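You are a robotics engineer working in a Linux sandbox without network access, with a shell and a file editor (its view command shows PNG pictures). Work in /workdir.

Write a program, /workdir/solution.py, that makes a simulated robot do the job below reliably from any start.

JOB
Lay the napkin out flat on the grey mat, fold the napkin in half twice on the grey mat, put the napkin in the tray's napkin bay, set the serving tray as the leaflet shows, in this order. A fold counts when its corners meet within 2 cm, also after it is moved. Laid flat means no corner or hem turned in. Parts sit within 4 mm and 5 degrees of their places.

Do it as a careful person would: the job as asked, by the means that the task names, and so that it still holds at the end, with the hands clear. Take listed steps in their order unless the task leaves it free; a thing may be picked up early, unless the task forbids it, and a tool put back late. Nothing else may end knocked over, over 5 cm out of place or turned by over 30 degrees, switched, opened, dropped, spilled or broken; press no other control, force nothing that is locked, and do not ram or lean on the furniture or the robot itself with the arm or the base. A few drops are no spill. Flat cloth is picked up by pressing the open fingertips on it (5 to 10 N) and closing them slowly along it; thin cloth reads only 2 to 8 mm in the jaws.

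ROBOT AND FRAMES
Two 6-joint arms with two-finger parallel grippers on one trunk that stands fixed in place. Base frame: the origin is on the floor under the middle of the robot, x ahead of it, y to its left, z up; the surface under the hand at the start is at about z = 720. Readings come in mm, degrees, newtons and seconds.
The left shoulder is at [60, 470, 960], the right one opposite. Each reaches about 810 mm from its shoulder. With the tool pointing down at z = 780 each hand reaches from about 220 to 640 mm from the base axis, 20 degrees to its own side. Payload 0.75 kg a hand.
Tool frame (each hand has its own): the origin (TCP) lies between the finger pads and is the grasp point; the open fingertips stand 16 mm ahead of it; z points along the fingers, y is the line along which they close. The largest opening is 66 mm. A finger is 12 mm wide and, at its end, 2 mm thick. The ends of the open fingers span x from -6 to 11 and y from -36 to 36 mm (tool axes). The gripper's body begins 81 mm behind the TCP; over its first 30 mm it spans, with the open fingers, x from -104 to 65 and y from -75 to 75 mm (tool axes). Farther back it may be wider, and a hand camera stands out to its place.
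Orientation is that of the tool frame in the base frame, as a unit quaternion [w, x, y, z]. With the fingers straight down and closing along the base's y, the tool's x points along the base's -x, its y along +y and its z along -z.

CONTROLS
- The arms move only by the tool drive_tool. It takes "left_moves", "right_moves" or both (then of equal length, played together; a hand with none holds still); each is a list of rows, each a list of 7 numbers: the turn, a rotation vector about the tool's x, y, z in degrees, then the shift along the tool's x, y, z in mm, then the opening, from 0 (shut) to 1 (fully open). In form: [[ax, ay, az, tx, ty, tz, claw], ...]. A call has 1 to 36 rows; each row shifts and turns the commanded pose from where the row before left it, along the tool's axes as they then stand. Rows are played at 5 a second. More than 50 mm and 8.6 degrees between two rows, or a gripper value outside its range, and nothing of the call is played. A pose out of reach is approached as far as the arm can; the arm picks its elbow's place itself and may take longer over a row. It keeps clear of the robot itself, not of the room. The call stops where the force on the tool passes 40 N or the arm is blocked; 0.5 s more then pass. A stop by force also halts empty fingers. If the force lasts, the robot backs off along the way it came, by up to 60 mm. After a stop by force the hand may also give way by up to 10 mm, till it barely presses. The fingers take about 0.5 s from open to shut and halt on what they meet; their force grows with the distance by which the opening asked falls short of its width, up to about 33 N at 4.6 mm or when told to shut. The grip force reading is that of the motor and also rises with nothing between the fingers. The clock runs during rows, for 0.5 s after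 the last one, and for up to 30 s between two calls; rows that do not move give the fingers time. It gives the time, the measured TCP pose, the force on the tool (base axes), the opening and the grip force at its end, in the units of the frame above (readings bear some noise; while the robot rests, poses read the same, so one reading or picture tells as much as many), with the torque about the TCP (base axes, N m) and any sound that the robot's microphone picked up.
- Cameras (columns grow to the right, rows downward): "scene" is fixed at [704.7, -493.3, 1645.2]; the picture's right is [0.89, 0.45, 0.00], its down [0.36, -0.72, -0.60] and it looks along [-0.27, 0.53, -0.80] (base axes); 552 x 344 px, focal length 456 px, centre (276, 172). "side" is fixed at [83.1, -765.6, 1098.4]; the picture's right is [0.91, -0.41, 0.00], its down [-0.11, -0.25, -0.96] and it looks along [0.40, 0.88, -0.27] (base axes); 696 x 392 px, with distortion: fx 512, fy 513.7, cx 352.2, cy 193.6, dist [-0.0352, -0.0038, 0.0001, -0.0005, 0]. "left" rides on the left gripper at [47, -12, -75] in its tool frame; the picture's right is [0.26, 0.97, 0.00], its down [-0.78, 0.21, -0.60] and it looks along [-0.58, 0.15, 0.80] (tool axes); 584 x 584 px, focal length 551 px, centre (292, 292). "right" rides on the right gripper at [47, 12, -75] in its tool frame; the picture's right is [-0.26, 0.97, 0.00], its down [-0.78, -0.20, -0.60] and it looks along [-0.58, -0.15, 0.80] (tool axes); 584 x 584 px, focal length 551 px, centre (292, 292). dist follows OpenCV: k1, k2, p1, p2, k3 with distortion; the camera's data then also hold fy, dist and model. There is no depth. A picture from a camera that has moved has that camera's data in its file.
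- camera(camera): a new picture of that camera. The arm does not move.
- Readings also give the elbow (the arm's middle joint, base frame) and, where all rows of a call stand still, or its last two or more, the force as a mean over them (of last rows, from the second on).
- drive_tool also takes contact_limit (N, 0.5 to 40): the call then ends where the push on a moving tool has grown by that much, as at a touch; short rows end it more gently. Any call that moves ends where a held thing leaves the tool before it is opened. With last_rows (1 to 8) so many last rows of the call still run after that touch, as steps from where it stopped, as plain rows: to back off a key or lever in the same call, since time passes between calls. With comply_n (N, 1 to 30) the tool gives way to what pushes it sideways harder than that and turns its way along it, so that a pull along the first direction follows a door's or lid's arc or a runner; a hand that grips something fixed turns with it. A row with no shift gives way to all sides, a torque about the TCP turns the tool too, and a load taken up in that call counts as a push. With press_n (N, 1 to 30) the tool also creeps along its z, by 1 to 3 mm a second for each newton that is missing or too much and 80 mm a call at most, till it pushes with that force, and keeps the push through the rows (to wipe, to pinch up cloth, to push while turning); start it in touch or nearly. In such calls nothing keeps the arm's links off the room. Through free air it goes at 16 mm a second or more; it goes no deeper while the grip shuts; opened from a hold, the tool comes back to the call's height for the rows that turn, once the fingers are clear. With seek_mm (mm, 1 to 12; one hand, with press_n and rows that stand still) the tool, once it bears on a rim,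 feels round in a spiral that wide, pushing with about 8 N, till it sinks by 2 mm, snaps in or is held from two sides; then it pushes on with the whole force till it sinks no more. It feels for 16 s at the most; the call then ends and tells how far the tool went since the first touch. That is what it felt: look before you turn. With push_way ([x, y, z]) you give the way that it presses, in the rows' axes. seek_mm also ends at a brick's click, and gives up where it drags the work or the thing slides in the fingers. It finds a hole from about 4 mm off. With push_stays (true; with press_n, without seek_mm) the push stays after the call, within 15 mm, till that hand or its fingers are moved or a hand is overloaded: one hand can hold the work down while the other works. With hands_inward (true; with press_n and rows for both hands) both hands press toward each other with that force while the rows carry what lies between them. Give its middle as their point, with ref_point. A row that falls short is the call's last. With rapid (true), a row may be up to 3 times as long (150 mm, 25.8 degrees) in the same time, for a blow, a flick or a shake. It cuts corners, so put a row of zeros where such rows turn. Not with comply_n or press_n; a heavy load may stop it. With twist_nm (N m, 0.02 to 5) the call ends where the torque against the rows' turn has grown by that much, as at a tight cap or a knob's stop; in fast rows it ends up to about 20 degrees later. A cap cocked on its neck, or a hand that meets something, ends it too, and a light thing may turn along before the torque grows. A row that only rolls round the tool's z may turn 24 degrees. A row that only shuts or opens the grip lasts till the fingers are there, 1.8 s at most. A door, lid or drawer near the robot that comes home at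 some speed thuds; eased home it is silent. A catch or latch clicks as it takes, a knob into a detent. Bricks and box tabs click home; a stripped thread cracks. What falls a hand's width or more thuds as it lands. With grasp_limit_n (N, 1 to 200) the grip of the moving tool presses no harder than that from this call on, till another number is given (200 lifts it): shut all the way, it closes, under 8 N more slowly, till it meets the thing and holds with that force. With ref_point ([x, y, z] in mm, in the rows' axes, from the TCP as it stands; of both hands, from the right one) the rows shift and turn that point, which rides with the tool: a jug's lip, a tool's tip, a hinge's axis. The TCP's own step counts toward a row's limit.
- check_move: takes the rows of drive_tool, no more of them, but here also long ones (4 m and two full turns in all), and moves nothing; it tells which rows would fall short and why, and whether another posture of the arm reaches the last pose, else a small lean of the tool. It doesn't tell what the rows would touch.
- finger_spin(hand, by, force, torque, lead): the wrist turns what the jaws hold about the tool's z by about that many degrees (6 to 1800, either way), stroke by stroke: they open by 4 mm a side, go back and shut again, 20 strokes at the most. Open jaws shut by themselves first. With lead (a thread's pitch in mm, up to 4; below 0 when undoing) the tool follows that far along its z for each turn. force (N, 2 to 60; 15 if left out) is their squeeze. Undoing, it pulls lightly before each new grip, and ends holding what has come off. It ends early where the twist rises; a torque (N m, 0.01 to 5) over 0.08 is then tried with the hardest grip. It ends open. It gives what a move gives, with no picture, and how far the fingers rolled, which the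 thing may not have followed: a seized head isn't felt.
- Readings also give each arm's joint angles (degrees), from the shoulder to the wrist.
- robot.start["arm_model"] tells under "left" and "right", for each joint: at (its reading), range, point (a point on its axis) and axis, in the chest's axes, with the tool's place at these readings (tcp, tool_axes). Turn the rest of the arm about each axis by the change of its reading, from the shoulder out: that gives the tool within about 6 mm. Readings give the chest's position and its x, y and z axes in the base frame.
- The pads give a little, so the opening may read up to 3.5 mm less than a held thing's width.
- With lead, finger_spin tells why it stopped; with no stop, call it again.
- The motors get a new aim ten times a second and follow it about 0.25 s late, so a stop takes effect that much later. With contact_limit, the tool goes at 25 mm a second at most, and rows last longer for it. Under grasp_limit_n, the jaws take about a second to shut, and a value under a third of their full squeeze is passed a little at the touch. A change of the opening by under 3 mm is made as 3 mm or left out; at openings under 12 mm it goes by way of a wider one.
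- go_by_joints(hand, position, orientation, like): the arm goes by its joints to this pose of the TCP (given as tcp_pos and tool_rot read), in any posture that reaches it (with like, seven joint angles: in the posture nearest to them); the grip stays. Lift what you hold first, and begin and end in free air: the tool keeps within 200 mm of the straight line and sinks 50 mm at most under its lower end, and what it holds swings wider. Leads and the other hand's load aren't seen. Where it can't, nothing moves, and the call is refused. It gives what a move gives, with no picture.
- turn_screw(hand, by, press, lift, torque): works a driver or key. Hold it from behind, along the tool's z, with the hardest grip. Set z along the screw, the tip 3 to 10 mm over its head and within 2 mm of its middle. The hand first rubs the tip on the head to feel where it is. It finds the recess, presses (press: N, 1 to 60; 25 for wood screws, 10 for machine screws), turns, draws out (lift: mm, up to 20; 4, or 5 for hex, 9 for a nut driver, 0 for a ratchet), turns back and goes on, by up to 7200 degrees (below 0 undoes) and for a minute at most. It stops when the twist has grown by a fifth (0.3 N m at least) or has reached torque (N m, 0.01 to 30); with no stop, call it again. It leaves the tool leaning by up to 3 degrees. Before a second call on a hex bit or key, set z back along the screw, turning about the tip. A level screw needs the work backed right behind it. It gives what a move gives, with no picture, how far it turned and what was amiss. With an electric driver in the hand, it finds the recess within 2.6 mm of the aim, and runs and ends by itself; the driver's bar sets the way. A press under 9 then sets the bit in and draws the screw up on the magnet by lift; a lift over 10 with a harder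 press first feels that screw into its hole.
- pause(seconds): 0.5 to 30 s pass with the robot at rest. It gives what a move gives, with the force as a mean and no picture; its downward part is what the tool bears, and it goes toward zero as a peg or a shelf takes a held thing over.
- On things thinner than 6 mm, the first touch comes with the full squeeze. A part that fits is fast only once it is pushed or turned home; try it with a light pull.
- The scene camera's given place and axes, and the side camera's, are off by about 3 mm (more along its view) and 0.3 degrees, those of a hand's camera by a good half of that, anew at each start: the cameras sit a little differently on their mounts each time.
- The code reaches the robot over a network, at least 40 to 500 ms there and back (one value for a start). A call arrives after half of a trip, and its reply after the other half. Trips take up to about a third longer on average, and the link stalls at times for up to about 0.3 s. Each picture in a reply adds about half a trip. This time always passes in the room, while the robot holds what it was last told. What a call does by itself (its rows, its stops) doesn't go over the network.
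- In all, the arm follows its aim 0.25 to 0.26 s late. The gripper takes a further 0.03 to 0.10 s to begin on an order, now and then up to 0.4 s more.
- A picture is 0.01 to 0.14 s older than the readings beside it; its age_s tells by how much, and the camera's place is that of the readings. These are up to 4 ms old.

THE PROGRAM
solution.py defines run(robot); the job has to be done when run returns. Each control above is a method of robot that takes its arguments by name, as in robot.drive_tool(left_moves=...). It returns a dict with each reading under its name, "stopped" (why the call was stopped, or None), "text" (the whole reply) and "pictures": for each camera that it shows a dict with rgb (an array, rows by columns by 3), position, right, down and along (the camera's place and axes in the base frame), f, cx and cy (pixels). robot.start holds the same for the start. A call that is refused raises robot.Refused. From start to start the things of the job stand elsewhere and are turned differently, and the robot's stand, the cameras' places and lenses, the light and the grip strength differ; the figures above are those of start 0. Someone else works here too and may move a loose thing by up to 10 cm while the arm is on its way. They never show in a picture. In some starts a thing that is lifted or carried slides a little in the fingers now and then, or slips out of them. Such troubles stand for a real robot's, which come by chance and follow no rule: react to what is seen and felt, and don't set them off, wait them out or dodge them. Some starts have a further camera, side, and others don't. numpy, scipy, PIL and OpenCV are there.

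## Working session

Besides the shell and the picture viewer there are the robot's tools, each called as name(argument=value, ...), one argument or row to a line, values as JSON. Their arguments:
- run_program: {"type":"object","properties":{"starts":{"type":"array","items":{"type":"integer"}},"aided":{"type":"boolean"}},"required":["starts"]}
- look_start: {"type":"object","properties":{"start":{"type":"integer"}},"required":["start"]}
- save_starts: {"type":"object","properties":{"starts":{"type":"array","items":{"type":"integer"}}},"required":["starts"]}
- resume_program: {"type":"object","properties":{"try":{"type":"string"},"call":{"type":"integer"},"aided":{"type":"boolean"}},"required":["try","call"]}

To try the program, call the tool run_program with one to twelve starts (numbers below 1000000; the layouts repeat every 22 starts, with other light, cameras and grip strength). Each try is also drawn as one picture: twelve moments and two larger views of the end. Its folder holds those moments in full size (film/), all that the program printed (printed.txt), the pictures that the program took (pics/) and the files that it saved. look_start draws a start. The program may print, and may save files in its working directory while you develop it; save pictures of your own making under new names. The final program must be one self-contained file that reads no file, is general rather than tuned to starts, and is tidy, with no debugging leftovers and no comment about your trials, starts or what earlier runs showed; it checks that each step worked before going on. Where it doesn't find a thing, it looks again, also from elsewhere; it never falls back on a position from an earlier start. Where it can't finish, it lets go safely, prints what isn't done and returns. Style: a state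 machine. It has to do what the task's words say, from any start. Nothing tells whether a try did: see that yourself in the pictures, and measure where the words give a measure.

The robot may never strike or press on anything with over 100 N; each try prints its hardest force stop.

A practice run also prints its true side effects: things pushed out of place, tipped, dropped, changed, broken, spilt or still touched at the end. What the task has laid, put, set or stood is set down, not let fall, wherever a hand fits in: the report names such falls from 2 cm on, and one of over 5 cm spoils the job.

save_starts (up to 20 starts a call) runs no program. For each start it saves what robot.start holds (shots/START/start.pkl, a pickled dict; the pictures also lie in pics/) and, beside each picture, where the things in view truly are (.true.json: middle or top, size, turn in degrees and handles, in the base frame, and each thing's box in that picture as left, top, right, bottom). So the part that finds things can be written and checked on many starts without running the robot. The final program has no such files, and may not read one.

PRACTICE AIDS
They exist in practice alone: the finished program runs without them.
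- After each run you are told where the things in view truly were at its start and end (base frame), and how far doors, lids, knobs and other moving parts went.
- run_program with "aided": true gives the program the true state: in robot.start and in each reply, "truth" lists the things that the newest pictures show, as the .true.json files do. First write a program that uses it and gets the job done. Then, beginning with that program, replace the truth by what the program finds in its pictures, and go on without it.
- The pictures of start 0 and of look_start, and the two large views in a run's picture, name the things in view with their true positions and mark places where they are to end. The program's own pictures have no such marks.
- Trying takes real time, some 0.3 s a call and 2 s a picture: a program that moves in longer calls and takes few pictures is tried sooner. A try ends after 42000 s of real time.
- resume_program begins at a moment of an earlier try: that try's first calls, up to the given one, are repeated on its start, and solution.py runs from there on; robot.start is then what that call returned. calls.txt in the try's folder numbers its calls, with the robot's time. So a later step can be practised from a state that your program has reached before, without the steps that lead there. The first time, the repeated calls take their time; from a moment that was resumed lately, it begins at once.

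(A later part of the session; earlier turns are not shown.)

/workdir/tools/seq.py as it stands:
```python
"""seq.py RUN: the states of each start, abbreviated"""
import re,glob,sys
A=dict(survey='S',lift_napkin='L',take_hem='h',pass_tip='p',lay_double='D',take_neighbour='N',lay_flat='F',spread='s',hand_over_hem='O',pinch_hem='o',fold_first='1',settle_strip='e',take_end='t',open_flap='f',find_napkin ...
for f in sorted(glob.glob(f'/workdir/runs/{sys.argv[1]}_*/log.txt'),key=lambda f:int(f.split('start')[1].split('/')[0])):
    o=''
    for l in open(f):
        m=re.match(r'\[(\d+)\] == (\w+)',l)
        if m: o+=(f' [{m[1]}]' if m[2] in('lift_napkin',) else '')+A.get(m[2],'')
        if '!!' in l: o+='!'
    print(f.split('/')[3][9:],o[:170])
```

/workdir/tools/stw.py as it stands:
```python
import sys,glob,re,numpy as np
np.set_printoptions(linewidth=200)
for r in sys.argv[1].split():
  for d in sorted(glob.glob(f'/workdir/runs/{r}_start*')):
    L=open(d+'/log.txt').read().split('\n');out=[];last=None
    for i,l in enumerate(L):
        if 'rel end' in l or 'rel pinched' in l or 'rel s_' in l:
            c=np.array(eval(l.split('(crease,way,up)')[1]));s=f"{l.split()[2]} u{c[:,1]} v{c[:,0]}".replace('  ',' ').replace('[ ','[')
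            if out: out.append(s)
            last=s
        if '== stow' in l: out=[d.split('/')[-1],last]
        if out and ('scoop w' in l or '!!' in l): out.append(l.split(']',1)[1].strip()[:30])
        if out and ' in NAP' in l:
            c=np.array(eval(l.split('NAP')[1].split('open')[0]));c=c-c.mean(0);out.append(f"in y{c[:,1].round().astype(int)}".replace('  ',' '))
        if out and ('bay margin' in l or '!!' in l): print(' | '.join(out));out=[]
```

run_program(
  starts=[309,313,322,334,339,345,356,361,368,377,383,391],
  aided=true,
)

```text
start 309: the program ran to its end; ended at 779 s after 459 calls; force stops 0; side effects: table napkin is still touched; picture: runs/219_start309/film.png
truly, at the start (base frame, mm): napkin middle [408.0, -8.0, 747.0], its own corners [[329.0, 100.0, 727.0], [344.0, -72.0, 727.0], [401.0, -17.0, 797.0], [508.0, 79.0, 727.0]], 22% lying open; grey mat top [518.0, 370.0, 720.0], turned -90.0 degrees; tray's napkin bay top [398.0, 1.0, 726.0], turned -96.0 degrees; serving tray middle [437.0, -3.0, 730.0], turned -96.0 degrees; oil cruet middle [522.0, -204.0, 767.0], turned -63.0 degrees; yellow stopper middle [449.0, -365.0, 733.0], turned 148.0 degrees; salt pot middle [429.0, -223.0, 743.0], turned -86.0 degrees; blue lid middle [502.0, -304.0, 732.0], turned -116.0 degrees; oregano pot middle [614.0, -255.0, 743.0], turned 167.0 degrees; green lid middle [365.0, -326.0, 732.0], turned -75.0 degrees; pepper pot middle [268.0, -273.0, 743.0], turned -67.0 degrees; black lid middle [283.0, -357.0, 732.0], turned -69.0 degrees; olive oil tin middle [312.0, -525.0, 740.0], turned 0.0 degrees; caper jar middle [443.0, -525.0, 753.0], turned -90.0 degrees
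truly, at the end (base frame, mm): napkin middle [524.0, 358.0, 722.0], its own corners [[643.0, 132.0, 721.0], [291.0, 241.0, 728.0], [417.0, 588.0, 721.0], [742.0, 493.0, 721.0]], 96% lying open; grey mat top [518.0, 370.0, 720.0], turned -90.0 degrees; tray's napkin bay top [398.0, -1.0, 726.0], turned -96.0 degrees; serving tray middle [437.0, -5.0, 730.0], turned -96.0 degrees; oil cruet middle [522.0, -204.0, 767.0], turned -63.0 degrees; yellow stopper middle [449.0, -365.0, 733.0], turned 148.0 degrees; salt pot middle [429.0, -223.0, 743.0], turned -86.0 degrees; blue lid middle [502.0, -304.0, 732.0], turned -116.0 degrees; oregano pot middle [614.0, -255.0, 743.0], turned 167.0 degrees; green lid middle [365.0, -326.0, 732.0], turned -75.0 degrees; pepper pot middle [268.0, -273.0, 743.0], turned -67.0 degrees; black lid middle [283.0, -357.0, 732.0], turned -69.0 degrees; olive oil tin middle [312.0, -525.0, 740.0], turned 0.0 degrees; tray leaflet middle [768.0, -94.0, 853.0], turned -90.0 degrees; caper jar middle [443.0, -525.0, 753.0], turned -90.0 degrees
check_square: the corners of the second fold do not meet
take_hem: the fingers missed the hanging napkin
^^^^^^^^^
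SystemError: out of real time

start 313: the program ran to its end; ended at 876 s after 419 calls; force stops 0; side effects: none; picture: runs/219_start313/film.png
truly, at the start (base frame, mm): napkin middle [413.0, 162.0, 747.0], its own corners [[318.0, 256.0, 727.0], [360.0, 88.0, 727.0], [408.0, 152.0, 797.0], [498.0, 263.0, 727.0]], 21% lying open; grey mat top [568.0, 520.0, 720.0], turned -90.0 degrees; tray's napkin bay top [402.0, 168.0, 726.0], turned -87.0 degrees; serving tray middle [442.0, 171.0, 730.0], turned -87.0 degrees; oil cruet middle [634.0, -120.0, 767.0], turned 153.0 degrees; yellow stopper middle [432.0, -130.0, 733.0], turned -69.0 degrees; salt pot middle [583.0, -38.0, 743.0], turned 175.0 degrees; blue lid middle [636.0, -201.0, 732.0], turned 127.0 degrees; oregano pot middle [492.0, -119.0, 743.0], turned -176.0 degrees; green lid middle [548.0, -208.0, 732.0], turned 102.0 degrees; pepper pot middle [337.0, -48.0, 743.0], turned -107.0 degrees; black lid middle [348.0, -145.0, 732.0], turned -71.0 degrees; olive oil tin middle [362.0, -375.0, 740.0], turned 0.0 degrees; caper jar middle [493.0, -375.0, 753.0], turned -90.0 degrees
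truly, at the end (base frame, mm): napkin middle [556.0, 540.0, 721.0], its own corners [[783.0, 677.0, 721.0], [689.0, 316.0, 721.0], [333.0, 406.0, 721.0], [443.0, 731.0, 727.0]], 96% lying open; grey mat top [568.0, 520.0, 720.0], turned -90.0 degrees; tray's napkin bay top [402.0, 168.0, 726.0], turned -87.0 degrees; serving tray middle [442.0, 171.0, 730.0], turned -87.0 degrees; oil cruet middle [634.0, -120.0, 767.0], turned 153.0 degrees; yellow stopper middle [432.0, -130.0, 733.0], turned -69.0 degrees; salt pot middle [583.0, -38.0, 743.0], turned 175.0 degrees; blue lid middle [636.0, -201.0, 732.0], turned 127.0 degrees; oregano pot middle [492.0, -119.0, 743.0], turned -176.0 degrees; green lid middle [548.0, -208.0, 732.0], turned 102.0 degrees; pepper pot middle [337.0, -48.0, 743.0], turned -107.0 degrees; black lid middle [348.0, -145.0, 732.0], turned -71.0 degrees; olive oil tin middle [362.0, -375.0, 740.0], turned 0.0 degrees; caper jar middle [493.0, -375.0, 753.0], turned -90.0 degrees; brown carton left bottom flap middle [335.0, -540.0, 728.0], turned to 0.0 degrees (shut 90.0, open 0.0); brown carton left wall middle [418.0, -540.0, 728.0], turned to 2.0 degrees (shut 90.0, open 0.0)
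truly, parts that move: brown carton left bottom flap turns from 90 (shut) to 0 (open) degrees: 0 at the start, 0 to 0 on the way, 0 at the end; brown carton left wall turns from 90 (shut) to 0 (open) degrees: 2 at the start, 2 to 2 on the way, 2 at the end; brown carton front bottom flap turns from 90 (shut) to 0 (open) degrees: 0 at the start, 0 to 0 on the way, 0 at the end; brown carton left top flap turns from 90 (shut) to 0 (open) degrees: 0 at the start, 0 to 0 on the way, 0 at the end
take_hem: the fingers missed the hanging napkin
spread: the fingers did not get hold of the cloth
spread: the napkin does not lie flat
^^^^^^^^^
SystemError: out of real time

start 322: the program ran to its end; ended at 859 s after 509 calls; force stops 0; side effects: table napkin is still touched; picture: runs/219_start322/film.png
truly, at the start (base frame, mm): napkin middle [415.0, 73.0, 747.0], its own corners [[334.0, 179.0, 727.0], [352.0, 7.0, 727.0], [408.0, 63.0, 797.0], [513.0, 160.0, 727.0]], 21% lying open; grey mat top [568.0, 420.0, 720.0], turned -90.0 degrees; tray's napkin bay top [404.0, 81.0, 726.0], turned -95.0 degrees; serving tray middle [444.0, 77.0, 730.0], turned -95.0 degrees; oil cruet middle [549.0, -239.0, 767.0], turned 122.0 degrees; yellow stopper middle [370.0, -236.0, 733.0], turned -101.0 degrees; salt pot middle [639.0, -277.0, 743.0], turned -172.0 degrees; blue lid middle [523.0, -317.0, 732.0], turned 49.0 degrees; oregano pot middle [389.0, -354.0, 743.0], turned 141.0 degrees; green lid middle [445.0, -207.0, 732.0], turned -121.0 degrees; pepper pot middle [307.0, -213.0, 743.0], turned -80.0 degrees; black lid middle [313.0, -288.0, 732.0], turned -73.0 degrees; caper jar middle [493.0, -475.0, 753.0], turned -90.0 degrees;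 olive oil tin middle [362.0, -475.0, 740.0], turned 0.0 degrees; sea salt box middle [583.0, -470.0, 740.0], turned -86.0 degrees
truly, at the end (base frame, mm): napkin middle [499.0, 264.0, 755.0], its own corners [[379.0, 300.0, 780.0], [420.0, 131.0, 891.0], [384.0, 366.0, 723.0], [649.0, 457.0, 721.0]], 41% lying open; grey mat top [568.0, 420.0, 720.0], turned -90.0 degrees; tray's napkin bay top [405.0, 81.0, 726.0], turned -95.0 degrees; serving tray middle [444.0, 77.0, 730.0], turned -95.0 degrees; oil cruet middle [549.0, -239.0, 767.0], turned 122.0 degrees; yellow stopper middle [370.0, -236.0, 733.0], turned -101.0 degrees; salt pot middle [639.0, -277.0, 743.0], turned -172.0 degrees; blue lid middle [523.0, -317.0, 732.0], turned 49.0 degrees; oregano pot middle [389.0, -354.0, 743.0], turned 141.0 degrees; green lid middle [445.0, -207.0, 732.0], turned -121.0 degrees; pepper pot middle [307.0, -213.0, 743.0], turned -80.0 degrees; black lid middle [313.0, -288.0, 732.0], turned -73.0 degrees; tray leaflet middle [800.0, -107.0, 853.0], turned -90.0 degrees
truly, parts that move: brown carton left bottom flap turns from 90 (shut) to 0 (open) degrees: 0 at the start, 0 to 0 on the way, 0 at the end; brown carton left top flap turns from 90 (shut) to 0 (open) degrees: 0 at the start, 0 to 0 on the way, 0 at the end; brown carton left wall turns from 90 (shut) to 0 (open) degrees: 2 at the start, 2 to 2 on the way, 2 at the end
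check_bay: the corners have shifted on the way to the bay
^^^^^^^^^
SystemError: out of real time

start 334: the program ran to its end; ended at 852 s after 463 calls; force stops 0; side effects: table napkin is still touched; picture: runs/219_start334/film.png
truly, at the start (base frame, mm): napkin middle [427.0, -72.0, 747.0], its own corners [[335.0, 25.0, 727.0], [371.0, -144.0, 727.0], [421.0, -82.0, 797.0], [515.0, 26.0, 727.0]], 21% lying open; grey mat top [568.0, 320.0, 720.0], turned -90.0 degrees; tray's napkin bay top [416.0, -65.0, 726.0], turned -89.0 degrees; serving tray middle [456.0, -64.0, 730.0], turned -89.0 degrees; oil cruet middle [547.0, -326.0, 767.0], turned 22.0 degrees; yellow stopper middle [668.0, -422.0, 733.0], turned 81.0 degrees; salt pot middle [651.0, -262.0, 743.0], turned -116.0 degrees; blue lid middle [530.0, -399.0, 732.0], turned -116.0 degrees; oregano pot middle [452.0, -319.0, 743.0], turned -77.0 degrees; green lid middle [449.0, -405.0, 732.0], turned 171.0 degrees; pepper pot middle [307.0, -300.0, 743.0], turned -66.0 degrees; black lid middle [336.0, -386.0, 732.0], turned 149.0 degrees; olive oil tin middle [362.0, -575.0, 740.0], turned 0.0 degrees; caper jar middle [493.0, -575.0, 753.0], turned -90.0 degrees
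truly, at the end (base frame, mm): napkin middle [334.0, -120.0, 1304.0], its own corners [[266.0, -97.0, 1121.0], [290.0, -33.0, 1156.0], [315.0, -132.0, 1475.0], [308.0, -111.0, 1450.0]], 8% lying open; grey mat top [568.0, 320.0, 720.0], turned -90.0 degrees; tray's napkin bay top [416.0, -65.0, 726.0], turned -89.0 degrees; serving tray middle [456.0, -64.0, 730.0], turned -89.0 degrees; oil cruet middle [547.0, -326.0, 767.0], turned 22.0 degrees; yellow stopper middle [668.0, -422.0, 733.0], turned 81.0 degrees; salt pot middle [651.0, -262.0, 743.0], turned -116.0 degrees; blue lid middle [530.0, -399.0, 732.0], turned -116.0 degrees; oregano pot middle [452.0, -319.0, 743.0], turned -77.0 degrees; green lid middle [449.0, -405.0, 732.0], turned 171.0 degrees; pepper pot middle [307.0, -300.0, 743.0], turned -66.0 degrees; black lid middle [336.0, -386.0, 732.0], turned 149.0 degrees
truly, parts that move: brown carton left bottom flap turns from 90 (shut) to 0 (open) degrees: 0 at the start, 0 to 0 on the way, 0 at the end; brown carton left wall turns from 90 (shut) to 0 (open) degrees: 2 at the start, 2 to 2 on the way, 2 at the end
open_flap: the fingers did not get hold of the cloth
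check_square: the corners of the second fold do not meet
^^^^^^^^^
SystemError: out of real time

start 339: the program ran to its end; ended at 783 s after 421 calls; force stops 0; side effects: table napkin is still touched; picture: runs/219_start339/film.png
truly, at the start (base frame, mm): napkin middle [452.0, 27.0, 747.0], its own corners [[361.0, 125.0, 727.0], [395.0, -45.0, 727.0], [446.0, 17.0, 797.0], [541.0, 124.0, 727.0]], 21% lying open; grey mat top [568.0, 420.0, 720.0], turned -90.0 degrees; tray's napkin bay top [440.0, 34.0, 726.0], turned -90.0 degrees; serving tray middle [480.0, 34.0, 730.0], turned -90.0 degrees; oil cruet middle [582.0, -164.0, 767.0], turned -160.0 degrees; yellow stopper middle [621.0, -247.0, 733.0], turned -64.0 degrees; salt pot middle [481.0, -214.0, 743.0], turned -95.0 degrees; blue lid middle [553.0, -298.0, 732.0], turned -81.0 degrees; oregano pot middle [391.0, -186.0, 743.0], turned -90.0 degrees; green lid middle [440.0, -292.0, 732.0], turned 14.0 degrees; pepper pot middle [313.0, -213.0, 743.0], turned -96.0 degrees; black lid middle [339.0, -299.0, 732.0], turned -102.0 degrees; olive oil tin middle [362.0, -475.0, 740.0], turned 0.0 degrees; caper jar middle [493.0, -475.0, 753.0], turned -90.0 degrees; sea salt box middle [583.0, -470.0, 740.0], turned -86.0 degrees
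truly, at the end (base frame, mm): napkin middle [489.0, 534.0, 727.0], its own corners [[604.0, 582.0, 721.0], [607.0, 574.0, 722.0], [604.0, 593.0, 722.0], [594.0, 575.0, 730.0]], 24% lying open; grey mat top [568.0, 420.0, 720.0], turned -90.0 degrees; tray's napkin bay top [441.0, 34.0, 726.0], turned -90.0 degrees; serving tray middle [481.0, 34.0, 730.0], turned -90.0 degrees; oil cruet middle [582.0, -164.0, 767.0], turned -160.0 degrees; yellow stopper middle [621.0, -247.0, 733.0], turned -64.0 degrees; salt pot middle [481.0, -214.0, 743.0], turned -95.0 degrees; blue lid middle [553.0, -298.0, 732.0], turned -81.0 degrees; oregano pot middle [391.0, -186.0, 743.0], turned -90.0 degrees; green lid middle [440.0, -292.0, 732.0], turned 14.0 degrees; pepper pot middle [313.0, -213.0, 743.0], turned -96.0 degrees; black lid middle [339.0, -299.0, 732.0], turned -102.0 degrees; folded t-shirt middle [471.0, 849.0, 751.0], turned -89.0 degrees; folded t-shirt middle [468.0, 852.0, 730.0], turned -91.0 degrees; olive oil tin middle [362.0, -475.0, 740.0], turned 0.0 degrees; caper jar middle [493.0, -475.0, 753.0], turned -90.0 degrees
truly, parts that move: brown carton left bottom flap turns from 90 (shut) to 0 (open) degrees: 0 at the start, 0 to 0 on the way, 0 at the end; brown carton left wall turns from 90 (shut) to 0 (open) degrees: 2 at the start, 2 to 2 on the way, 2 at the end
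take_neighbour: no neighbouring corner lies bare
open_flap: the fingers did not get hold of the cloth
^^^^^^^^^
SystemError: out of real time

start 345: the program ran to its end; ended at 799 s after 471 calls; force stops 0; side effects: table napkin is still touched; picture: runs/219_start345/film.png
truly, at the start (base frame, mm): napkin middle [463.0, 75.0, 747.0], its own corners [[397.0, 191.0, 727.0], [392.0, 18.0, 727.0], [455.0, 67.0, 797.0], [572.0, 149.0, 727.0]], 21% lying open; grey mat top [568.0, 420.0, 720.0], turned -90.0 degrees; serving tray middle [493.0, 75.0, 730.0], turned -103.0 degrees; oil cruet middle [620.0, -204.0, 767.0], turned -150.0 degrees; yellow stopper middle [626.0, -287.0, 733.0], turned -177.0 degrees; salt pot middle [481.0, -202.0, 743.0], turned -73.0 degrees; blue lid middle [538.0, -285.0, 732.0], turned -99.0 degrees; oregano pot middle [548.0, -218.0, 743.0], turned -94.0 degrees; green lid middle [388.0, -306.0, 732.0], turned -72.0 degrees; pepper pot middle [312.0, -167.0, 743.0], turned 160.0 degrees; black lid middle [389.0, -220.0, 732.0], turned -132.0 degrees; caper jar middle [493.0, -475.0, 753.0], turned -90.0 degrees; olive oil tin middle [362.0, -475.0, 740.0], turned 0.0 degrees; sea salt box middle [583.0, -470.0, 740.0], turned -86.0 degrees; tray leaflet middle [823.0, -127.0, 853.0], turned -90.0 degrees
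truly, at the end (base frame, mm): napkin middle [335.0, 98.0, 1292.0], its own corners [[297.0, 35.0, 1268.0], [325.0, 39.0, 1276.0], [318.0, 28.0, 1276.0], [374.0, 47.0, 1295.0]], 8% lying open; grey mat top [568.0, 420.0, 720.0], turned -90.0 degrees; serving tray middle [493.0, 75.0, 730.0], turned -103.0 degrees; oil cruet middle [620.0, -204.0, 767.0], turned -150.0 degrees; yellow stopper middle [626.0, -287.0, 733.0], turned -177.0 degrees; salt pot middle [481.0, -202.0, 743.0], turned -73.0 degrees; blue lid middle [538.0, -285.0, 732.0], turned -99.0 degrees; oregano pot middle [548.0, -218.0, 743.0], turned -94.0 degrees; green lid middle [388.0, -306.0, 732.0], turned -72.0 degrees; pepper pot middle [312.0, -167.0, 743.0], turned 160.0 degrees; black lid middle [389.0, -220.0, 732.0], turned -132.0 degrees
truly, parts that move: brown carton left wall turns from 90 (shut) to 0 (open) degrees: 2 at the start, 2 to 2 on the way, 2 at the end
spread: the napkin does not lie flat
check_square: the corners of the second fold do not meet
^^^^^^^^^
SystemError: out of real time

start 356: the program ran to its end; ended at 924 s after 508 calls; force stops 0; side effects: none; picture: runs/219_start356/film.png
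truly, at the start (base frame, mm): napkin middle [427.0, -72.0, 747.0], its own corners [[335.0, 25.0, 727.0], [372.0, -144.0, 727.0], [421.0, -82.0, 797.0], [515.0, 26.0, 727.0]], 21% lying open; grey mat top [568.0, 320.0, 720.0], turned -90.0 degrees; tray's napkin bay top [416.0, -65.0, 726.0], turned -89.0 degrees; serving tray middle [456.0, -64.0, 730.0], turned -89.0 degrees; oil cruet middle [547.0, -326.0, 767.0], turned 22.0 degrees; yellow stopper middle [668.0, -422.0, 733.0], turned 81.0 degrees; salt pot middle [651.0, -261.0, 743.0], turned -116.0 degrees; blue lid middle [530.0, -399.0, 732.0], turned -116.0 degrees; oregano pot middle [452.0, -319.0, 743.0], turned -77.0 degrees; green lid middle [449.0, -405.0, 732.0], turned 171.0 degrees; pepper pot middle [307.0, -300.0, 743.0], turned -66.0 degrees; black lid middle [337.0, -385.0, 732.0], turned 149.0 degrees; caper jar middle [493.0, -575.0, 753.0], turned -90.0 degrees; olive oil tin middle [362.0, -575.0, 740.0], turned 0.0 degrees; sea salt box middle [583.0, -570.0, 740.0], turned -86.0 degrees
truly, at the end (base frame, mm): napkin middle [460.0, 346.0, 721.0], its own corners [[656.0, 524.0, 721.0], [288.0, 537.0, 723.0], [267.0, 168.0, 722.0], [617.0, 180.0, 740.0]], 97% lying open; grey mat top [568.0, 320.0, 720.0], turned -90.0 degrees; tray's napkin bay top [416.0, -65.0, 726.0], turned -89.0 degrees; serving tray middle [456.0, -64.0, 730.0], turned -89.0 degrees; oil cruet middle [547.0, -326.0, 767.0], turned 22.0 degrees; yellow stopper middle [668.0, -422.0, 733.0], turned 81.0 degrees; salt pot middle [651.0, -261.0, 743.0], turned -116.0 degrees; blue lid middle [530.0, -399.0, 732.0], turned -116.0 degrees; oregano pot middle [452.0, -319.0, 743.0], turned -77.0 degrees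; green lid middle [449.0, -405.0, 732.0], turned 171.0 degrees; pepper pot middle [307.0, -300.0, 743.0], turned -66.0 degrees; black lid middle [337.0, -385.0, 732.0], turned 149.0 degrees; olive oil tin middle [362.0, -575.0, 740.0], turned 0.0 degrees
truly, parts that move: brown carton left bottom flap turns from 90 (shut) to 0 (open) degrees: 0 at the start, 0 to 0 on the way, 0 at the end; brown carton left wall turns from 90 (shut) to 0 (open) degrees: 2 at the start, 2 to 2 on the way, 2 at the end
spread: the napkin does not lie flat
^^^^^^^^^
SystemError: out of real time

start 361: the program ran to its end; ended at 704 s after 384 calls; force stops 0; side effects: table napkin is still touched; picture: runs/219_start361/film.png
truly, at the start (base frame, mm): napkin middle [452.0, 27.0, 747.0], its own corners [[361.0, 125.0, 727.0], [395.0, -45.0, 727.0], [446.0, 17.0, 797.0], [541.0, 124.0, 727.0]], 21% lying open; grey mat top [568.0, 420.0, 720.0], turned -90.0 degrees; tray's napkin bay top [440.0, 34.0, 726.0], turned -90.0 degrees; serving tray middle [480.0, 34.0, 730.0], turned -90.0 degrees; oil cruet middle [582.0, -164.0, 767.0], turned -160.0 degrees; yellow stopper middle [621.0, -247.0, 733.0], turned -64.0 degrees; salt pot middle [481.0, -214.0, 743.0], turned -95.0 degrees; blue lid middle [553.0, -298.0, 732.0], turned -81.0 degrees; oregano pot middle [391.0, -186.0, 743.0], turned -90.0 degrees; green lid middle [440.0, -292.0, 732.0], turned 14.0 degrees; pepper pot middle [313.0, -213.0, 743.0], turned -96.0 degrees; black lid middle [339.0, -299.0, 732.0], turned -102.0 degrees; olive oil tin middle [362.0, -475.0, 740.0], turned 0.0 degrees; caper jar middle [493.0, -475.0, 753.0], turned -90.0 degrees; sea salt box middle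 [583.0, -470.0, 740.0], turned -86.0 degrees
truly, at the end (base frame, mm): napkin middle [507.0, 266.0, 776.0], its own corners [[469.0, 88.0, 783.0], [487.0, 121.0, 771.0], [707.0, 331.0, 726.0], [392.0, 424.0, 723.0]], 47% lying open; grey mat top [568.0, 420.0, 720.0], turned -90.0 degrees; serving tray middle [481.0, 34.0, 730.0], turned -90.0 degrees; oil cruet middle [582.0, -164.0, 767.0], turned -160.0 degrees; yellow stopper middle [621.0, -247.0, 733.0], turned -64.0 degrees; salt pot middle [481.0, -214.0, 743.0], turned -95.0 degrees; blue lid middle [553.0, -298.0, 732.0], turned -81.0 degrees; oregano pot middle [391.0, -186.0, 743.0], turned -90.0 degrees; green lid middle [440.0, -292.0, 732.0], turned 14.0 degrees; pepper pot middle [313.0, -213.0, 743.0], turned -96.0 degrees; black lid middle [339.0, -299.0, 732.0], turned -102.0 degrees; tray leaflet middle [798.0, -36.0, 853.0], turned -98.0 degrees; folded t-shirt middle [471.0, 849.0, 751.0], turned -89.0 degrees; folded t-shirt middle [468.0, 852.0, 730.0], turned -91.0 degrees
truly, parts that move: brown carton left wall turns from 90 (shut) to 0 (open) degrees: 2 at the start, 2 to 2 on the way, 2 at the end
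spread: the napkin does not lie open
spread: the napkin does not lie open
^^^^^^^^^
SystemError: out of real time

start 368: the program ran to its end; ended at 846 s after 471 calls; force stops 0; side effects: table napkin is still touched; picture: runs/219_start368/film.png
truly, at the start (base frame, mm): napkin middle [386.0, 42.0, 747.0], its own corners [[327.0, 162.0, 727.0], [312.0, -10.0, 727.0], [378.0, 35.0, 797.0], [499.0, 110.0, 727.0]], 21% lying open; grey mat top [518.0, 370.0, 720.0], turned -90.0 degrees; tray's napkin bay top [378.0, 52.0, 726.0], turned -106.0 degrees; serving tray middle [416.0, 41.0, 730.0], turned -106.0 degrees; oil cruet middle [466.0, -344.0, 767.0], turned 120.0 degrees; yellow stopper middle [559.0, -166.0, 733.0], turned -94.0 degrees; salt pot middle [438.0, -250.0, 743.0], turned -107.0 degrees; blue lid middle [533.0, -250.0, 732.0], turned -52.0 degrees; oregano pot middle [287.0, -196.0, 743.0], turned -33.0 degrees; green lid middle [370.0, -372.0, 732.0], turned -28.0 degrees; pepper pot middle [351.0, -292.0, 743.0], turned 155.0 degrees; black lid middle [265.0, -325.0, 732.0], turned -116.0 degrees
truly, at the end (base frame, mm): napkin middle [496.0, 431.0, 722.0], its own corners [[375.0, 665.0, 721.0], [266.0, 312.0, 721.0], [605.0, 199.0, 730.0], [728.0, 544.0, 723.0]], 96% lying open; grey mat top [518.0, 370.0, 720.0], turned -90.0 degrees; tray's napkin bay top [379.0, 53.0, 726.0], turned -106.0 degrees; serving tray middle [417.0, 42.0, 730.0], turned -106.0 degrees; oil cruet middle [466.0, -344.0, 767.0], turned 120.0 degrees; yellow stopper middle [559.0, -166.0, 733.0], turned -94.0 degrees; salt pot middle [438.0, -250.0, 743.0], turned -107.0 degrees; blue lid middle [533.0, -250.0, 732.0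], turned -52.0 degrees; oregano pot middle [287.0, -196.0, 743.0], turned -33.0 degrees; green lid middle [370.0, -372.0, 732.0], turned -28.0 degrees; pepper pot middle [351.0, -292.0, 743.0], turned 155.0 degrees; black lid middle [265.0, -325.0, 732.0], turned -116.0 degrees; olive oil tin middle [312.0, -525.0, 740.0], turned 0.0 degrees; caper jar middle [443.0, -525.0, 753.0], turned -90.0 degrees
truly, parts that move: brown carton left bottom flap turns from 90 (shut) to 0 (open) degrees: 0 at the start, 0 to 0 on the way, 0 at the end
check_strip: the corners of the first fold do not meet
^^^^^^^^^
SystemError: out of real time

start 377: the program ran to its end; ended at 812 s after 447 calls; force stops 0; side effects: table napkin is still touched; picture: runs/219_start377/film.png
truly, at the start (base frame, mm): napkin middle [459.0, -84.0, 747.0], its own corners [[380.0, 24.0, 727.0], [396.0, -148.0, 727.0], [452.0, -93.0, 797.0], [559.0, 3.0, 727.0]], 21% lying open; grey mat top [568.0, 320.0, 720.0], turned -90.0 degrees; serving tray middle [489.0, -79.0, 730.0], turned -96.0 degrees; oil cruet middle [654.0, -321.0, 767.0], turned 137.0 degrees; yellow stopper middle [579.0, -371.0, 733.0], turned 22.0 degrees; salt pot middle [600.0, -454.0, 743.0], turned -26.0 degrees; blue lid middle [311.0, -444.0, 732.0], turned -86.0 degrees; oregano pot middle [477.0, -413.0, 743.0], turned -38.0 degrees; green lid middle [394.0, -305.0, 732.0], turned 136.0 degrees; pepper pot middle [315.0, -332.0, 743.0], turned -85.0 degrees; black lid middle [547.0, -305.0, 732.0], turned 19.0 degrees; olive oil tin middle [362.0, -575.0, 740.0], turned 0.0 degrees; caper jar middle [493.0, -575.0, 753.0], turned -90.0 degrees; sea salt box middle [583.0,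 -570.0, 740.0], turned -86.0 degrees
truly, at the end (base frame, mm): napkin middle [560.0, 292.0, 722.0], its own corners [[312.0, 201.0, 721.0], [485.0, 530.0, 723.0], [792.0, 402.0, 721.0], [638.0, 66.0, 738.0]], 94% lying open; grey mat top [568.0, 320.0, 720.0], turned -90.0 degrees; tray's napkin bay top [449.0, -75.0, 726.0], turned -96.0 degrees; serving tray middle [489.0, -80.0, 730.0], turned -96.0 degrees; oil cruet middle [654.0, -321.0, 767.0], turned 137.0 degrees; yellow stopper middle [579.0, -371.0, 733.0], turned 22.0 degrees; salt pot middle [600.0, -454.0, 743.0], turned -26.0 degrees; blue lid middle [311.0, -444.0, 732.0], turned -86.0 degrees; oregano pot middle [477.0, -413.0, 743.0], turned -38.0 degrees; green lid middle [394.0, -305.0, 732.0], turned 136.0 degrees; pepper pot middle [315.0, -332.0, 743.0], turned -85.0 degrees; black lid middle [547.0, -305.0, 732.0], turned 19.0 degrees; folded t-shirt middle [468.0, 754.0, 730.0], turned -92.0 degrees; folded t-shirt middle [473.0, 760.0, 751.0], turned -92.0 degrees; laundry tub middle [803.0, 750.0, 762.0], turned -90.0 degrees; purple t-shirt middle [812.0, 760.0, 759.0], its own corners (two of the hem, then the upper outer ends) [[732.0, 764.0, 726.0], [807.0, 782.0, 725.0], [829.0, 661.0, 725.0], [752.0, 833.0, 727.0]], the middle of its top edge [904.0, 707.0, 726.0], 17% lying open
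truly, parts that move: brown carton left wall turns from 90 (shut) to 0 (open) degrees: 2 at the start, 2 to 2 on the way, 2 at the end
take_neighbour: no neighbouring corner lies bare
lift_napkin: the fingers did not get hold of the cloth
spread: the napkin does not lie flat
^^^^^^^^^
SystemError: out of real time

start 383: the program ran to its end; ended at 838 s after 500 calls; force stops 0; side effects: table napkin is still touched; picture: runs/219_start383/film.png
truly, at the start (base frame, mm): napkin middle [452.0, 27.0, 747.0], its own corners [[361.0, 125.0, 727.0], [395.0, -45.0, 727.0], [446.0, 17.0, 797.0], [541.0, 124.0, 727.0]], 21% lying open; grey mat top [568.0, 420.0, 720.0], turned -90.0 degrees; tray's napkin bay top [440.0, 34.0, 726.0], turned -90.0 degrees; serving tray middle [480.0, 34.0, 730.0], turned -90.0 degrees; oil cruet middle [582.0, -164.0, 767.0], turned -160.0 degrees; yellow stopper middle [621.0, -247.0, 733.0], turned -64.0 degrees; salt pot middle [481.0, -214.0, 743.0], turned -95.0 degrees; blue lid middle [553.0, -298.0, 732.0], turned -81.0 degrees; oregano pot middle [391.0, -186.0, 743.0], turned -90.0 degrees; green lid middle [440.0, -292.0, 732.0], turned 14.0 degrees; pepper pot middle [313.0, -213.0, 743.0], turned -96.0 degrees; black lid middle [339.0, -299.0, 732.0], turned -102.0 degrees; caper jar middle [493.0, -475.0, 753.0], turned -90.0 degrees; olive oil tin middle [362.0, -475.0, 740.0], turned 0.0 degrees; sea salt box middle [583.0, -470.0, 740.0], turned -86.0 degrees
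truly, at the end (base frame, mm): napkin middle [319.0, -116.0, 1327.0], its own corners [[320.0, -97.0, 1255.0], [304.0, -139.0, 1562.0], [324.0, -130.0, 1226.0], [336.0, -87.0, 1079.0]], 14% lying open; grey mat top [568.0, 420.0, 720.0], turned -90.0 degrees; tray's napkin bay top [443.0, 35.0, 726.0], turned -90.0 degrees; serving tray middle [483.0, 35.0, 730.0], turned -90.0 degrees; oil cruet middle [582.0, -164.0, 767.0], turned -160.0 degrees; yellow stopper middle [621.0, -247.0, 733.0], turned -64.0 degrees; salt pot middle [481.0, -214.0, 743.0], turned -95.0 degrees; blue lid middle [553.0, -298.0, 732.0], turned -81.0 degrees; oregano pot middle [391.0, -186.0, 743.0], turned -90.0 degrees; green lid middle [440.0, -292.0, 732.0], turned 14.0 degrees; pepper pot middle [313.0, -213.0, 743.0], turned -96.0 degrees; black lid middle [339.0, -299.0, 732.0], turned -102.0 degrees
truly, parts that move: brown carton left bottom flap turns from 90 (shut) to 0 (open) degrees: 0 at the start, 0 to 0 on the way, 0 at the end; brown carton left wall turns from 90 (shut) to 0 (open) degrees: 2 at the start, 2 to 2 on the way, 2 at the end
spread: the fingers did not get hold of the cloth
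check_bay: the corners have shifted on the way to the bay
^^^^^^^^^
SystemError: out of real time

start 391: the program ran to its end; ended at 657 s after 333 calls; force stops 0; side effects: table napkin is still touched; picture: runs/219_start391/film.png
truly, at the start (base frame, mm): napkin middle [353.0, 30.0, 747.0], its own corners [[290.0, 147.0, 727.0], [281.0, -25.0, 727.0], [345.0, 21.0, 797.0], [464.0, 101.0, 727.0]], 21% lying open; grey mat top [468.0, 420.0, 720.0], turned -90.0 degrees; serving tray middle [383.0, 30.0, 730.0], turned -104.0 degrees; oil cruet middle [512.0, -187.0, 767.0], turned -7.0 degrees; yellow stopper middle [425.0, -185.0, 733.0], turned -169.0 degrees; salt pot middle [311.0, -214.0, 743.0], turned 176.0 degrees; blue lid middle [394.0, -286.0, 732.0], turned 86.0 degrees; oregano pot middle [536.0, -288.0, 743.0], turned -164.0 degrees; green lid middle [312.0, -302.0, 732.0], turned -73.0 degrees; pepper pot middle [222.0, -200.0, 743.0], turned -65.0 degrees; black lid middle [244.0, -303.0, 732.0], turned 99.0 degrees; caper jar middle [393.0, -475.0, 753.0], turned -90.0 degrees; olive oil tin middle [262.0, -475.0, 740.0], turned 0.0 degrees; tray leaflet middle [730.0, -124.0, 853.0], turned -90.0 degrees; sea salt box middle [483.0, -470.0, 740.0], turned -86.0 degrees
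truly, at the end (base frame, mm): napkin middle [497.0, 277.0, 728.0], its own corners [[735.0, 385.0, 721.0], [423.0, 479.0, 721.0], [295.0, 167.0, 787.0], [571.0, 101.0, 752.0]], 76% lying open; grey mat top [468.0, 420.0, 720.0], turned -90.0 degrees; tray's napkin bay top [344.0, 39.0, 726.0], turned -104.0 degrees; serving tray middle [383.0, 30.0, 730.0], turned -104.0 degrees; oil cruet middle [512.0, -187.0, 767.0], turned -7.0 degrees; yellow stopper middle [425.0, -185.0, 733.0], turned -169.0 degrees; salt pot middle [311.0, -214.0, 743.0], turned 176.0 degrees; blue lid middle [394.0, -286.0, 732.0], turned 86.0 degrees; oregano pot middle [536.0, -288.0, 743.0], turned -164.0 degrees; green lid middle [312.0, -302.0, 732.0], turned -73.0 degrees; pepper pot middle [222.0, -200.0, 743.0], turned -65.0 degrees; black lid middle [244.0, -303.0, 732.0], turned 99.0 degrees; folded t-shirt middle [371.0, 849.0, 751.0], turned -89.0 degrees; folded t-shirt middle [368.0, 852.0, 730.0], turned -91.0 degrees
truly, parts that move: brown carton left top flap turns from 90 (shut) to 0 (open) degrees: 0 at the start, 0 to 0 on the way, 0 at the end
take_neighbour: no neighbouring corner lies bare
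spread: the napkin does not lie open
spread: the napkin does not lie open
^^^^^^^^^
SystemError: out of real time
```

```bash
cd /workdir; python3 tools/seq.py 219; grep -h -E "GAP|strip (right|left)|flopped" runs/219_*/log.txt /dev/null -H | sed 's/runs.219_start//; s/.log.txt//' | cut -c1-170; python3 tools/hl.py 219 | cut -c1-200
```

```text
309 S [29]LhDNFsmOo1evt2cfc! [268]Lhkhphph!hDNFsmO
313 S [29]Lh!hDNFs! [155]LhDNFs! [313]LhDNFs
322 S [29]LhDNFsmOo1evt2cfcWBB! [411]LhkhphphDNF
334 S [29]LhkhphphDNFsmOo1evt2cf!cfc! [394]Lhkhphp
339 S [29]LhDN! [69]LhkhphphphphDNFsmOo1evt2cf!cf
345 S [29]LhDNFs! [185]LhDNFsmOo1evt2cfc! [436]Lhkhp
356 S [29]LhkhphphDNFs! [314]LhDNFs
361 S [29]LhDNFs! [92]LhkhphphDNFs! [214]LhDNFsmOo
368 S [29]LhDNFsmOo1ev! [240]LhkhphphDNFs
377 S [29]LhkhphphDN! [128]L!? [157]LhkhphphDNFs! [320]LhDNFsm
383 S [29]LhDNFs! [155]LhDNFsmOo1evt2cfcWBB! [452]Lhkhphp
391 S [29]LhkhDN! [78]LhkhphphDNFs! [203]LhDNFs! [281]LhDNF
309:[209]    strip right 180 1 [6.9 0.9]
309:[209]    strip left 182 2 [0.5 2. ]
309:[264]    GAP 27 true 21 [188.   9. 188.  21.] inside [1. 2. 4.] corner 1.0
322:[314]    strip right 182 2 [10.3  1.7]
322:[314]    strip left 183 1 [0.5 0.7]
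322:[369]    GAP 24 true 21 [188.   2. 187.  20.] inside [ 5.  8. 10.] corner 8.0
322:[407]    GAP 22 true 14 [190.   4. 190.  16.] inside [5. 6. 7.] corner 1.5
334:[314]    strip right 180 1 [8.  0.5]
334:[314]    strip left 178 -1 [1.  0.1]
334:[390]    GAP 51 true 174 [208.  14. 184.  21.] inside [15. 27. 32.] corner 8.0
339:[358]    strip right 187 3 [2.2 3. ]
339:[358]    strip left 182 1 [6.8 1.2]
345:[377]    strip right 185 3 [2.5 3.5]
345:[377]    strip left 182 0 [8.3 0.1]
345:[432]    GAP 25 true 24 [197.  22. 186.   2.] inside [ 5.  8. 12.] corner 6.0
368:[236]    strip right 180 0 [ 4.3 -0.2]
368:[236]    strip left 194 0 [-0.1 16.4]
383:[355]    strip right 181 2 [2.1 2.1]
383:[355]    strip left 178 -1 [9.3 0.5]
383:[410]    GAP 21 true 31 [195.  14. 183.   7.] inside [1. 3. 6.] corner 0.0
383:[448]    GAP 20 true 28 [192.  15. 192.   7.] inside [2. 3. 4.] corner 2.0
219:309 flat 376/375 shear 28 near[2 1] z[1 2 1 2]; hang 373/373 (26,7,-1) (-1,5,6); laid 350/349 (3,5,2) (7,3,0); free 356/355 (4,4,1) (7,3,0); seen 357/357 (4,4,1) (7,3,0); seen 378/375 (5,6,2) (7,3
219:309 flat 369/375 shear 23 near[1 2] z[1 4 1 1];
219:322 flat 370/373 shear 25 near[2 1] z[1 1 1 3]; hang 368/371 (30,10,-5) (27,13,7); laid 364/360 (6,10,4) (7,6,0); free 360/356 (9,9,3) (7,5,0); seen 363/359 (8,9,3) (5,5,0); seen 375/372 (8,8,3) (
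219:334 flat 370/366 shear 24 near[2 1] z[ 1  1 11 11]; hang 367/363 (31,20,-2) (8,14,13); laid 371/366 (-3,16,12) (3,10,0); free 371/362 (-3,14,12) (1,5,1); seen 373/364 (-2,14,12) (-3,5,1); seen 374
219:339 flat 369/376 shear 11 near[3 0] z[8 1 1 8]; hang 367/373 (23,-12,-3) (15,-5,2); laid 365/369 (2,-12,0) (5,-9,3); free 366/368 (3,-11,0) (5,-9,2); seen 368/368 (3,-9,0) (8,-10,3); seen 375/374 
219:345 flat 371/376 shear 21 near[3 0] z[1 1 1 1]; hang 368/359 (19,-4,0) (24,-13,-2); laid 359/365 (9,-9,0) (9,-4,3); free 356/361 (6,-11,0) (9,-6,1); seen 358/363 (6,-12,0) (10,-7,1); seen 376/375 
219:361 flat 366/364 shear 31 near[0 3] z[11 18  5  3];
219:368 flat 370/375 shear 25 near[2 1] z[1 1 5 1]; hang 370/373 (23,1,-3) (2,3,-8); laid 363/362 (6,-5,2) (30,-6,0); free 359/358 (9,-3,1) (29,-4,0); seen 359/361 (8,-3,1) (25,-2,0); seen 374/374 (8,
219:383 flat 375/375 shear 18 near[3 0] z[1 1 1 1]; hang 375/374 (0,-4,4) (17,-6,2); laid 366/363 (-2,-5,0) (11,-9,0); free 368/366 (-1,-7,0) (12,-10,0); seen 369/366 (-1,-7,0) (11,-10,0); seen 378/37
```

```bash
cd /workdir; cat tools/f2.py; python3 tools/f2.py 219 | cut -c1-260; python3 tools/stw.py 219 | cut -c1-260; cat src/z_dev.py
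```

```text
import sys,glob,re,numpy as np
np.set_printoptions(linewidth=200)
def rel(l): return np.array(eval(l.split('(crease,way,up)')[1]))
for r in sys.argv[1].split():
  for d in sorted(glob.glob(f'/workdir/runs/{r}_start*')):
    out=None
    for l in open(d+'/log.txt'):
        if 'rel start' in l:
            c=rel(l);top=np.argsort(c[:,1])[:2];bot=np.argsort(c[:,1])[2:];top=top[np.argsort(-c[top,2])];bot=bot[np.argsort(-c[bot,2])]
            f=lambda x:','.join(str(int(round(v))) for v in x)
            out=[d.split('/')[-1].replace('_start',':'),f"R({f(c[top[0]]-c[top[1]])}) L({f(c[bot[0]]-c[bot[1]])}) dv{c[top,0].mean()-c[bot,0].mean():.0f}"]
        if not out: continue
        if '   mouth [' in l: out.append('m'+f(np.array(l.split('[')[2].split(']')[0].split(),float)[:2]))
        if 'scoop w' in l or 'nip w' in l: out.append('w'+l.split()[-1])
        if '   tips ' in l: out.append('tips '+','.join(l.split()[2:]))
        if 'rel laid' in l or 'rel end' in l: c=rel(l);out.append(l.split()[2]+'(v,u)='+f((c[top].mean(0)-c[bot].mean(0))[:2])+f" g{np.linalg.norm(c[:,None]-c,axis=-1).max():.0f}")
        if '   flap ' in l: out.append('flap'+f(np.array(l.split('[')[2].split(']')[0].split(),float)))
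        if '   arc ' in l: out.append('e'+f(np.array(l.split('[')[2].split(']')[0].split(),float)))
        if '== stow' in l: out.append('STOW')
        if '!!' in l: out.append('!!'+l.split('!!')[1].strip()[:22])
        if 'bay margin' in l or '== lift_n' in l or '== settle_s' in l or '== end' in l: print(' '.join(out[:22]));out=None
219:309 R(5,6,2) L(-8,-3,0) dv4 m-2,3 w1.9 laid(v,u)=13,-22 g39 tips -17,2,737,382 end(v,u)=14,-16 g23 flap82,122,0 w6.7 e1,-1,1 end(v,u)=-8,-6 g21 !!check_square the corne
219:322 R(8,8,3) L(-4,-6,0) dv2 m9,4 w2.0 laid(v,u)=-4,-4 g24 tips -18,-4,737,381 end(v,u)=-9,10 g22 flap60,136,6 w10.2 e2,0,1 end(v,u)=-10,10 g21 STOW w4.1 end(v,u)=-6,3 g16
219:334 R(-1,16,12) L(-2,6,1) dv-4 m10,2 w1.6 laid(v,u)=25,-158 g315 tips -17,-2,739,376 end(v,u)=0,-160 g315 flap34,74,-4 w0.0 !!open_flap the fingers  end(v,u)=-4,-160 g315 flap40,142,-4 w1.9 e5,0,18 end(v,u)=-47,-79 g175 !!check_square the corne
219:339 R(2,-8,4) L(7,-9,2) dv6 m-4,5 w2.3 laid(v,u)=0,-22 g66 tips -19,0,737,381 end(v,u)=16,-2 g25 flap78,104,-2 w0.0 !!open_flap the fingers  end(v,u)=16,-3 g25 flap74,68,-2 w1.8
219:345 R(2,-5,1) L(10,-4,2) dv2 m-5,6 w1.8 laid(v,u)=9,-2 g28 tips -18,4,740,379 end(v,u)=10,2 g24 flap64,136,6 w1.8 e2,-1,0 end(v,u)=5,0 g24 !!check_square the corne
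219:383 R(-3,-6,0) L(11,-10,0) dv13 m-10,0 w2.1 laid(v,u)=12,5 g28 tips -17,2,737,384 end(v,u)=14,8 g22 flap92,68,-1 w1.6 e2,-1,0 end(v,u)=-6,14 g31 STOW w2.3 end(v,u)=-6,10 g27
219_start322 | end u[-3 -8 4 6] v[6  3 -14  4] | scoop w 4.1 | pinched u[-3 -8 5 6] v[6  3 -14  4] | in y[ 0 -2 2 2] | end u[0 -3 0 3] v[5  1 -10  4]
219_start383 | end u[-2 -12 15 -1] v[-2 9 -7 1] | scoop w 2.3 | pinched u[-3 -12 15  0] v[-2 9 -7 0] | in y[ 0 -10 13 -4] | end u[0 -9 13 -3] v[-3 9 -7 2]


# ==== development only ====
import pickle, time, os, io, json, traceback
np.set_printoptions(suppress=True, precision=1, linewidth=220)
class _D: n = 0; truth = {}; t0 = time.time(); now = 0; last = None; tag = ''; calls = 0; variant = 0; opt = {}; state = ''
class _Spy:
    def __init__(s, robot):
        s._r = robot; s.start = robot.start; s.Refused = robot.Refused; _D.last = robot.start; _D.t0 = time.time()
        for t in robot.start.get('truth') or []: _D.truth[t['name']] = t
    def __getattr__(s, name):
        f = getattr(s._r, name)
        def call(**kw):
            if time.time() - _D.t0 > O('real', 2400): raise SystemError('out of real time')
            _D.calls += 1; r = f(**kw)
            for t in r.get('truth') or []: _D.truth[t['name']] = t
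            if 'time' in r: _D.now = r['time']; _D.last = r
            open('text.txt','a').write(f'--- {_D.calls} {name} {[(k,len(v) if isinstance(v,list) else v) for k,v in kw.items()]}\n'+r.get('text','')+'\n')
            for k in r:
                if 'out of reach' in k: log('   SHORT', k[:10], r[k])
            if r.get('stopped'): log('   STOP', name, r['stopped'][:110])
            if name == 'camera':
                p = dict(r['pictures'][kw['camera']])
                p.update(cam=kw['camera'], tag=_D.tag, state=_D.state, truth=r.get('truth'), calls=_D.calls, cal={a.name: (a.offsets, a.mount) for a in _D.body.arms},
                         read={k: v for k, v in _D.last.items() if k not in ('pictures', 'text', 'truth', 'arm_model')})
                pickle.dump(p, open(f'p{_D.n:03d}.pkl', 'wb')); _D.n += 1
            return r
        return call
def log(*a):
    with open('log.txt', 'a') as f: print(f'[{_D.calls}]', *a, file=f)
def dev_body(robot):
    if 'arm_model' not in robot.start: robot.start['arm_model'] = pickle.load(open('/workdir/shots/0/start.pkl', 'rb'))['arm_model']
    _D.body = Body(_Spy(robot)); return _D.body
def show(arm, tag=''):
    p = arm.place; lean, yaw, side = arm.stance(*arm.pose); yaw += arm.azimuth(p)
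    log(tag, arm.name, p, f'lean {lean:.1f} side {side:.1f} yaw {yaw:.1f} w {arm.width}', 'F', arm.force)
def pic(b, cam, tag=''):
    _D.tag = tag; v = b.view(cam); _D.tag = ''; return v
def corners(): return np.array(_D.truth['napkin']['own_corners'], float)
def gaps():
    c = corners(); return [int(norm(c[i] - c[j])) for i, j in ((0, 1), (1, 2), (2, 3), (3, 0), (0, 2), (1, 3))]
def nap(tag='', look=True):
    if not _D.truth: return
    if look and O('side', 0): pic(_D.body, 'side', tag + '_s')
    if look: pic(_D.body, 'scene', tag)
    t = _D.truth.get('napkin')
    if t: log(tag, 'NAP', corners().astype(int).tolist(), 'open', t['lies_open'], 'top', t['top_z'], 'gaps', gaps())
def rel(tag, way):
    if not _D.truth: return
    c = corners(); c = (c - c.mean(0)) @ np.array([np.cross(way, UP), way, UP]).T
    log('   rel', tag, '(crease,way,up)', np.round(c).astype(int).tolist())
def off(part, foot):
    t = _D.truth.get(part.name)
    return '' if t is None or foot is None else foot - np.array(t['centre']) + part.height / 2 * UP
def seat_error(part):
    t, tray = _D.truth.get(part.name), _D.truth.get('serving tray')
    if t is None: return ''
    if part.is_cap: base = np.array(_D.truth[part.seat.name]['centre']) + part.seat.height / 2 * UP
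    else: base = Frame(tray['centre'], tray['yaw'] + 90, (1, 1)).place(WELLS_X, part.seat, TRAY_TOP)
    return 'TRUE', np.array(t['centre']) - part.height / 2 * UP - base, 'tilt', t['tilt'], tray['centre'][:2]
def start_no(): return int(os.getcwd().split('start')[-1].split('_')[0])
class _P(pickle.Pickler):
    def persistent_id(s, o):
        if isinstance(o, Arm): return ('arm', o.name)
        if isinstance(o, Body): return ('body',)
        if globals().get(type(o).__name__) is type(o) and type(o).__module__ == Arm.__module__: return ('obj', type(o).__name__, o.__dict__)
class _U(pickle.Unpickler):
    def persistent_load(s, k):
        if k[0] == 'arm': return getattr(_D.body, k[1])
        if k[0] == 'body': return _D.body
        o = object.__new__(globals()[k[1]]); o.__dict__.update(k[2]); return o
def save_state(job, name):
    arms = [(a.offsets, a.mount, a.command, a.opening, a.lag, a.slack, a.friction) for a in _D.body.arms]
    _P(open(f's{_D.calls:04d}_{name}.pkl', 'wb')).dump((name, _D.calls, arms, {k: v for k, v in job.__dict__.items()}, _D.truth))
def fix_shapes(job):
    new = all_parts()
    for a, b in zip(new, job.parts): a.foot, a.seated, a.setter, a.pressed = b.foot, b.seated, getattr(b, 'setter', None), getattr(b, 'pressed', b.seated or a.pressed)
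    if getattr(job, 'part', None): job.part = next(p for p in new if p.name == job.part.name)
    job.parts = new
def load_state(job, path):
    name, _D.calls, arms, d, truth = _U(open(path, 'rb')).load(); job.__dict__.update(d); fix_shapes(job); _D.truth = {**truth, **_D.truth}
    for a, v in zip(_D.body.arms, arms): a.offsets, a.mount, a.command, a.opening, a.lag, a.slack, a.friction = (*v, *[np.zeros(6), np.ones(6)][len(v) - 5:])
    return name
def order():
    """options of this run; resumed runs take theirs in turn from the queue"""
    plan = json.load(open('/workdir/plan.json')); opt = dict(plan.get('all', {}))
    if _D.first['time'] > 1:
        for n, o in enumerate(plan['queue']):
            if o['start'] != start_no(): continue
            try: os.mkdir(f'/workdir/var/{n}'); opt.update(o); break
            except FileExistsError: pass
        else: raise SystemError('no order')
    return opt
def O(key, default): return _D.opt.get(key, default)
def V(key, *values): return _D.opt.get(key, values[(start_no() // 22 + _D.variant) % len(values)])
def hangs(job, tag='hang'):
    if not _D.truth: return
    nap(tag); c = corners(); a = unit(at(job.left.tips - job.right.tips, 0))
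    log('      along/across/down', np.round((c - job.left.tips) @ np.array([a, np.cross(a, UP), -UP]).T).astype(int).tolist())
def peek(job, frame):
    c = frame.place(frame.size[0] / 2 - 10, 10 - frame.size[1] / 2); left = job.left
    try:
        job.body.go(left, left.overlooking(c, 190), speed=230); pic(job.body, left, 'close!')
        for a, e in ((0, 35), (20, 35), (40, 35), (20, 45), (50, 45)):
            stop = left.sighting(c + 200 * (heading(frame.yaw + a) * np.cos(np.radians(e)) + UP * np.sin(np.radians(e))), c)
            if stop and stop[0][2] > TABLE + 35: job.body.go(left, (stop[0] + 60 * UP, stop[1], JAW), stop, speed=230); pic(job.body, left, 'low!'); job.body.go(left, (stop[0] + 90 * UP, None, JAW)); break
    except Trouble as t: log('   peek', t)
```

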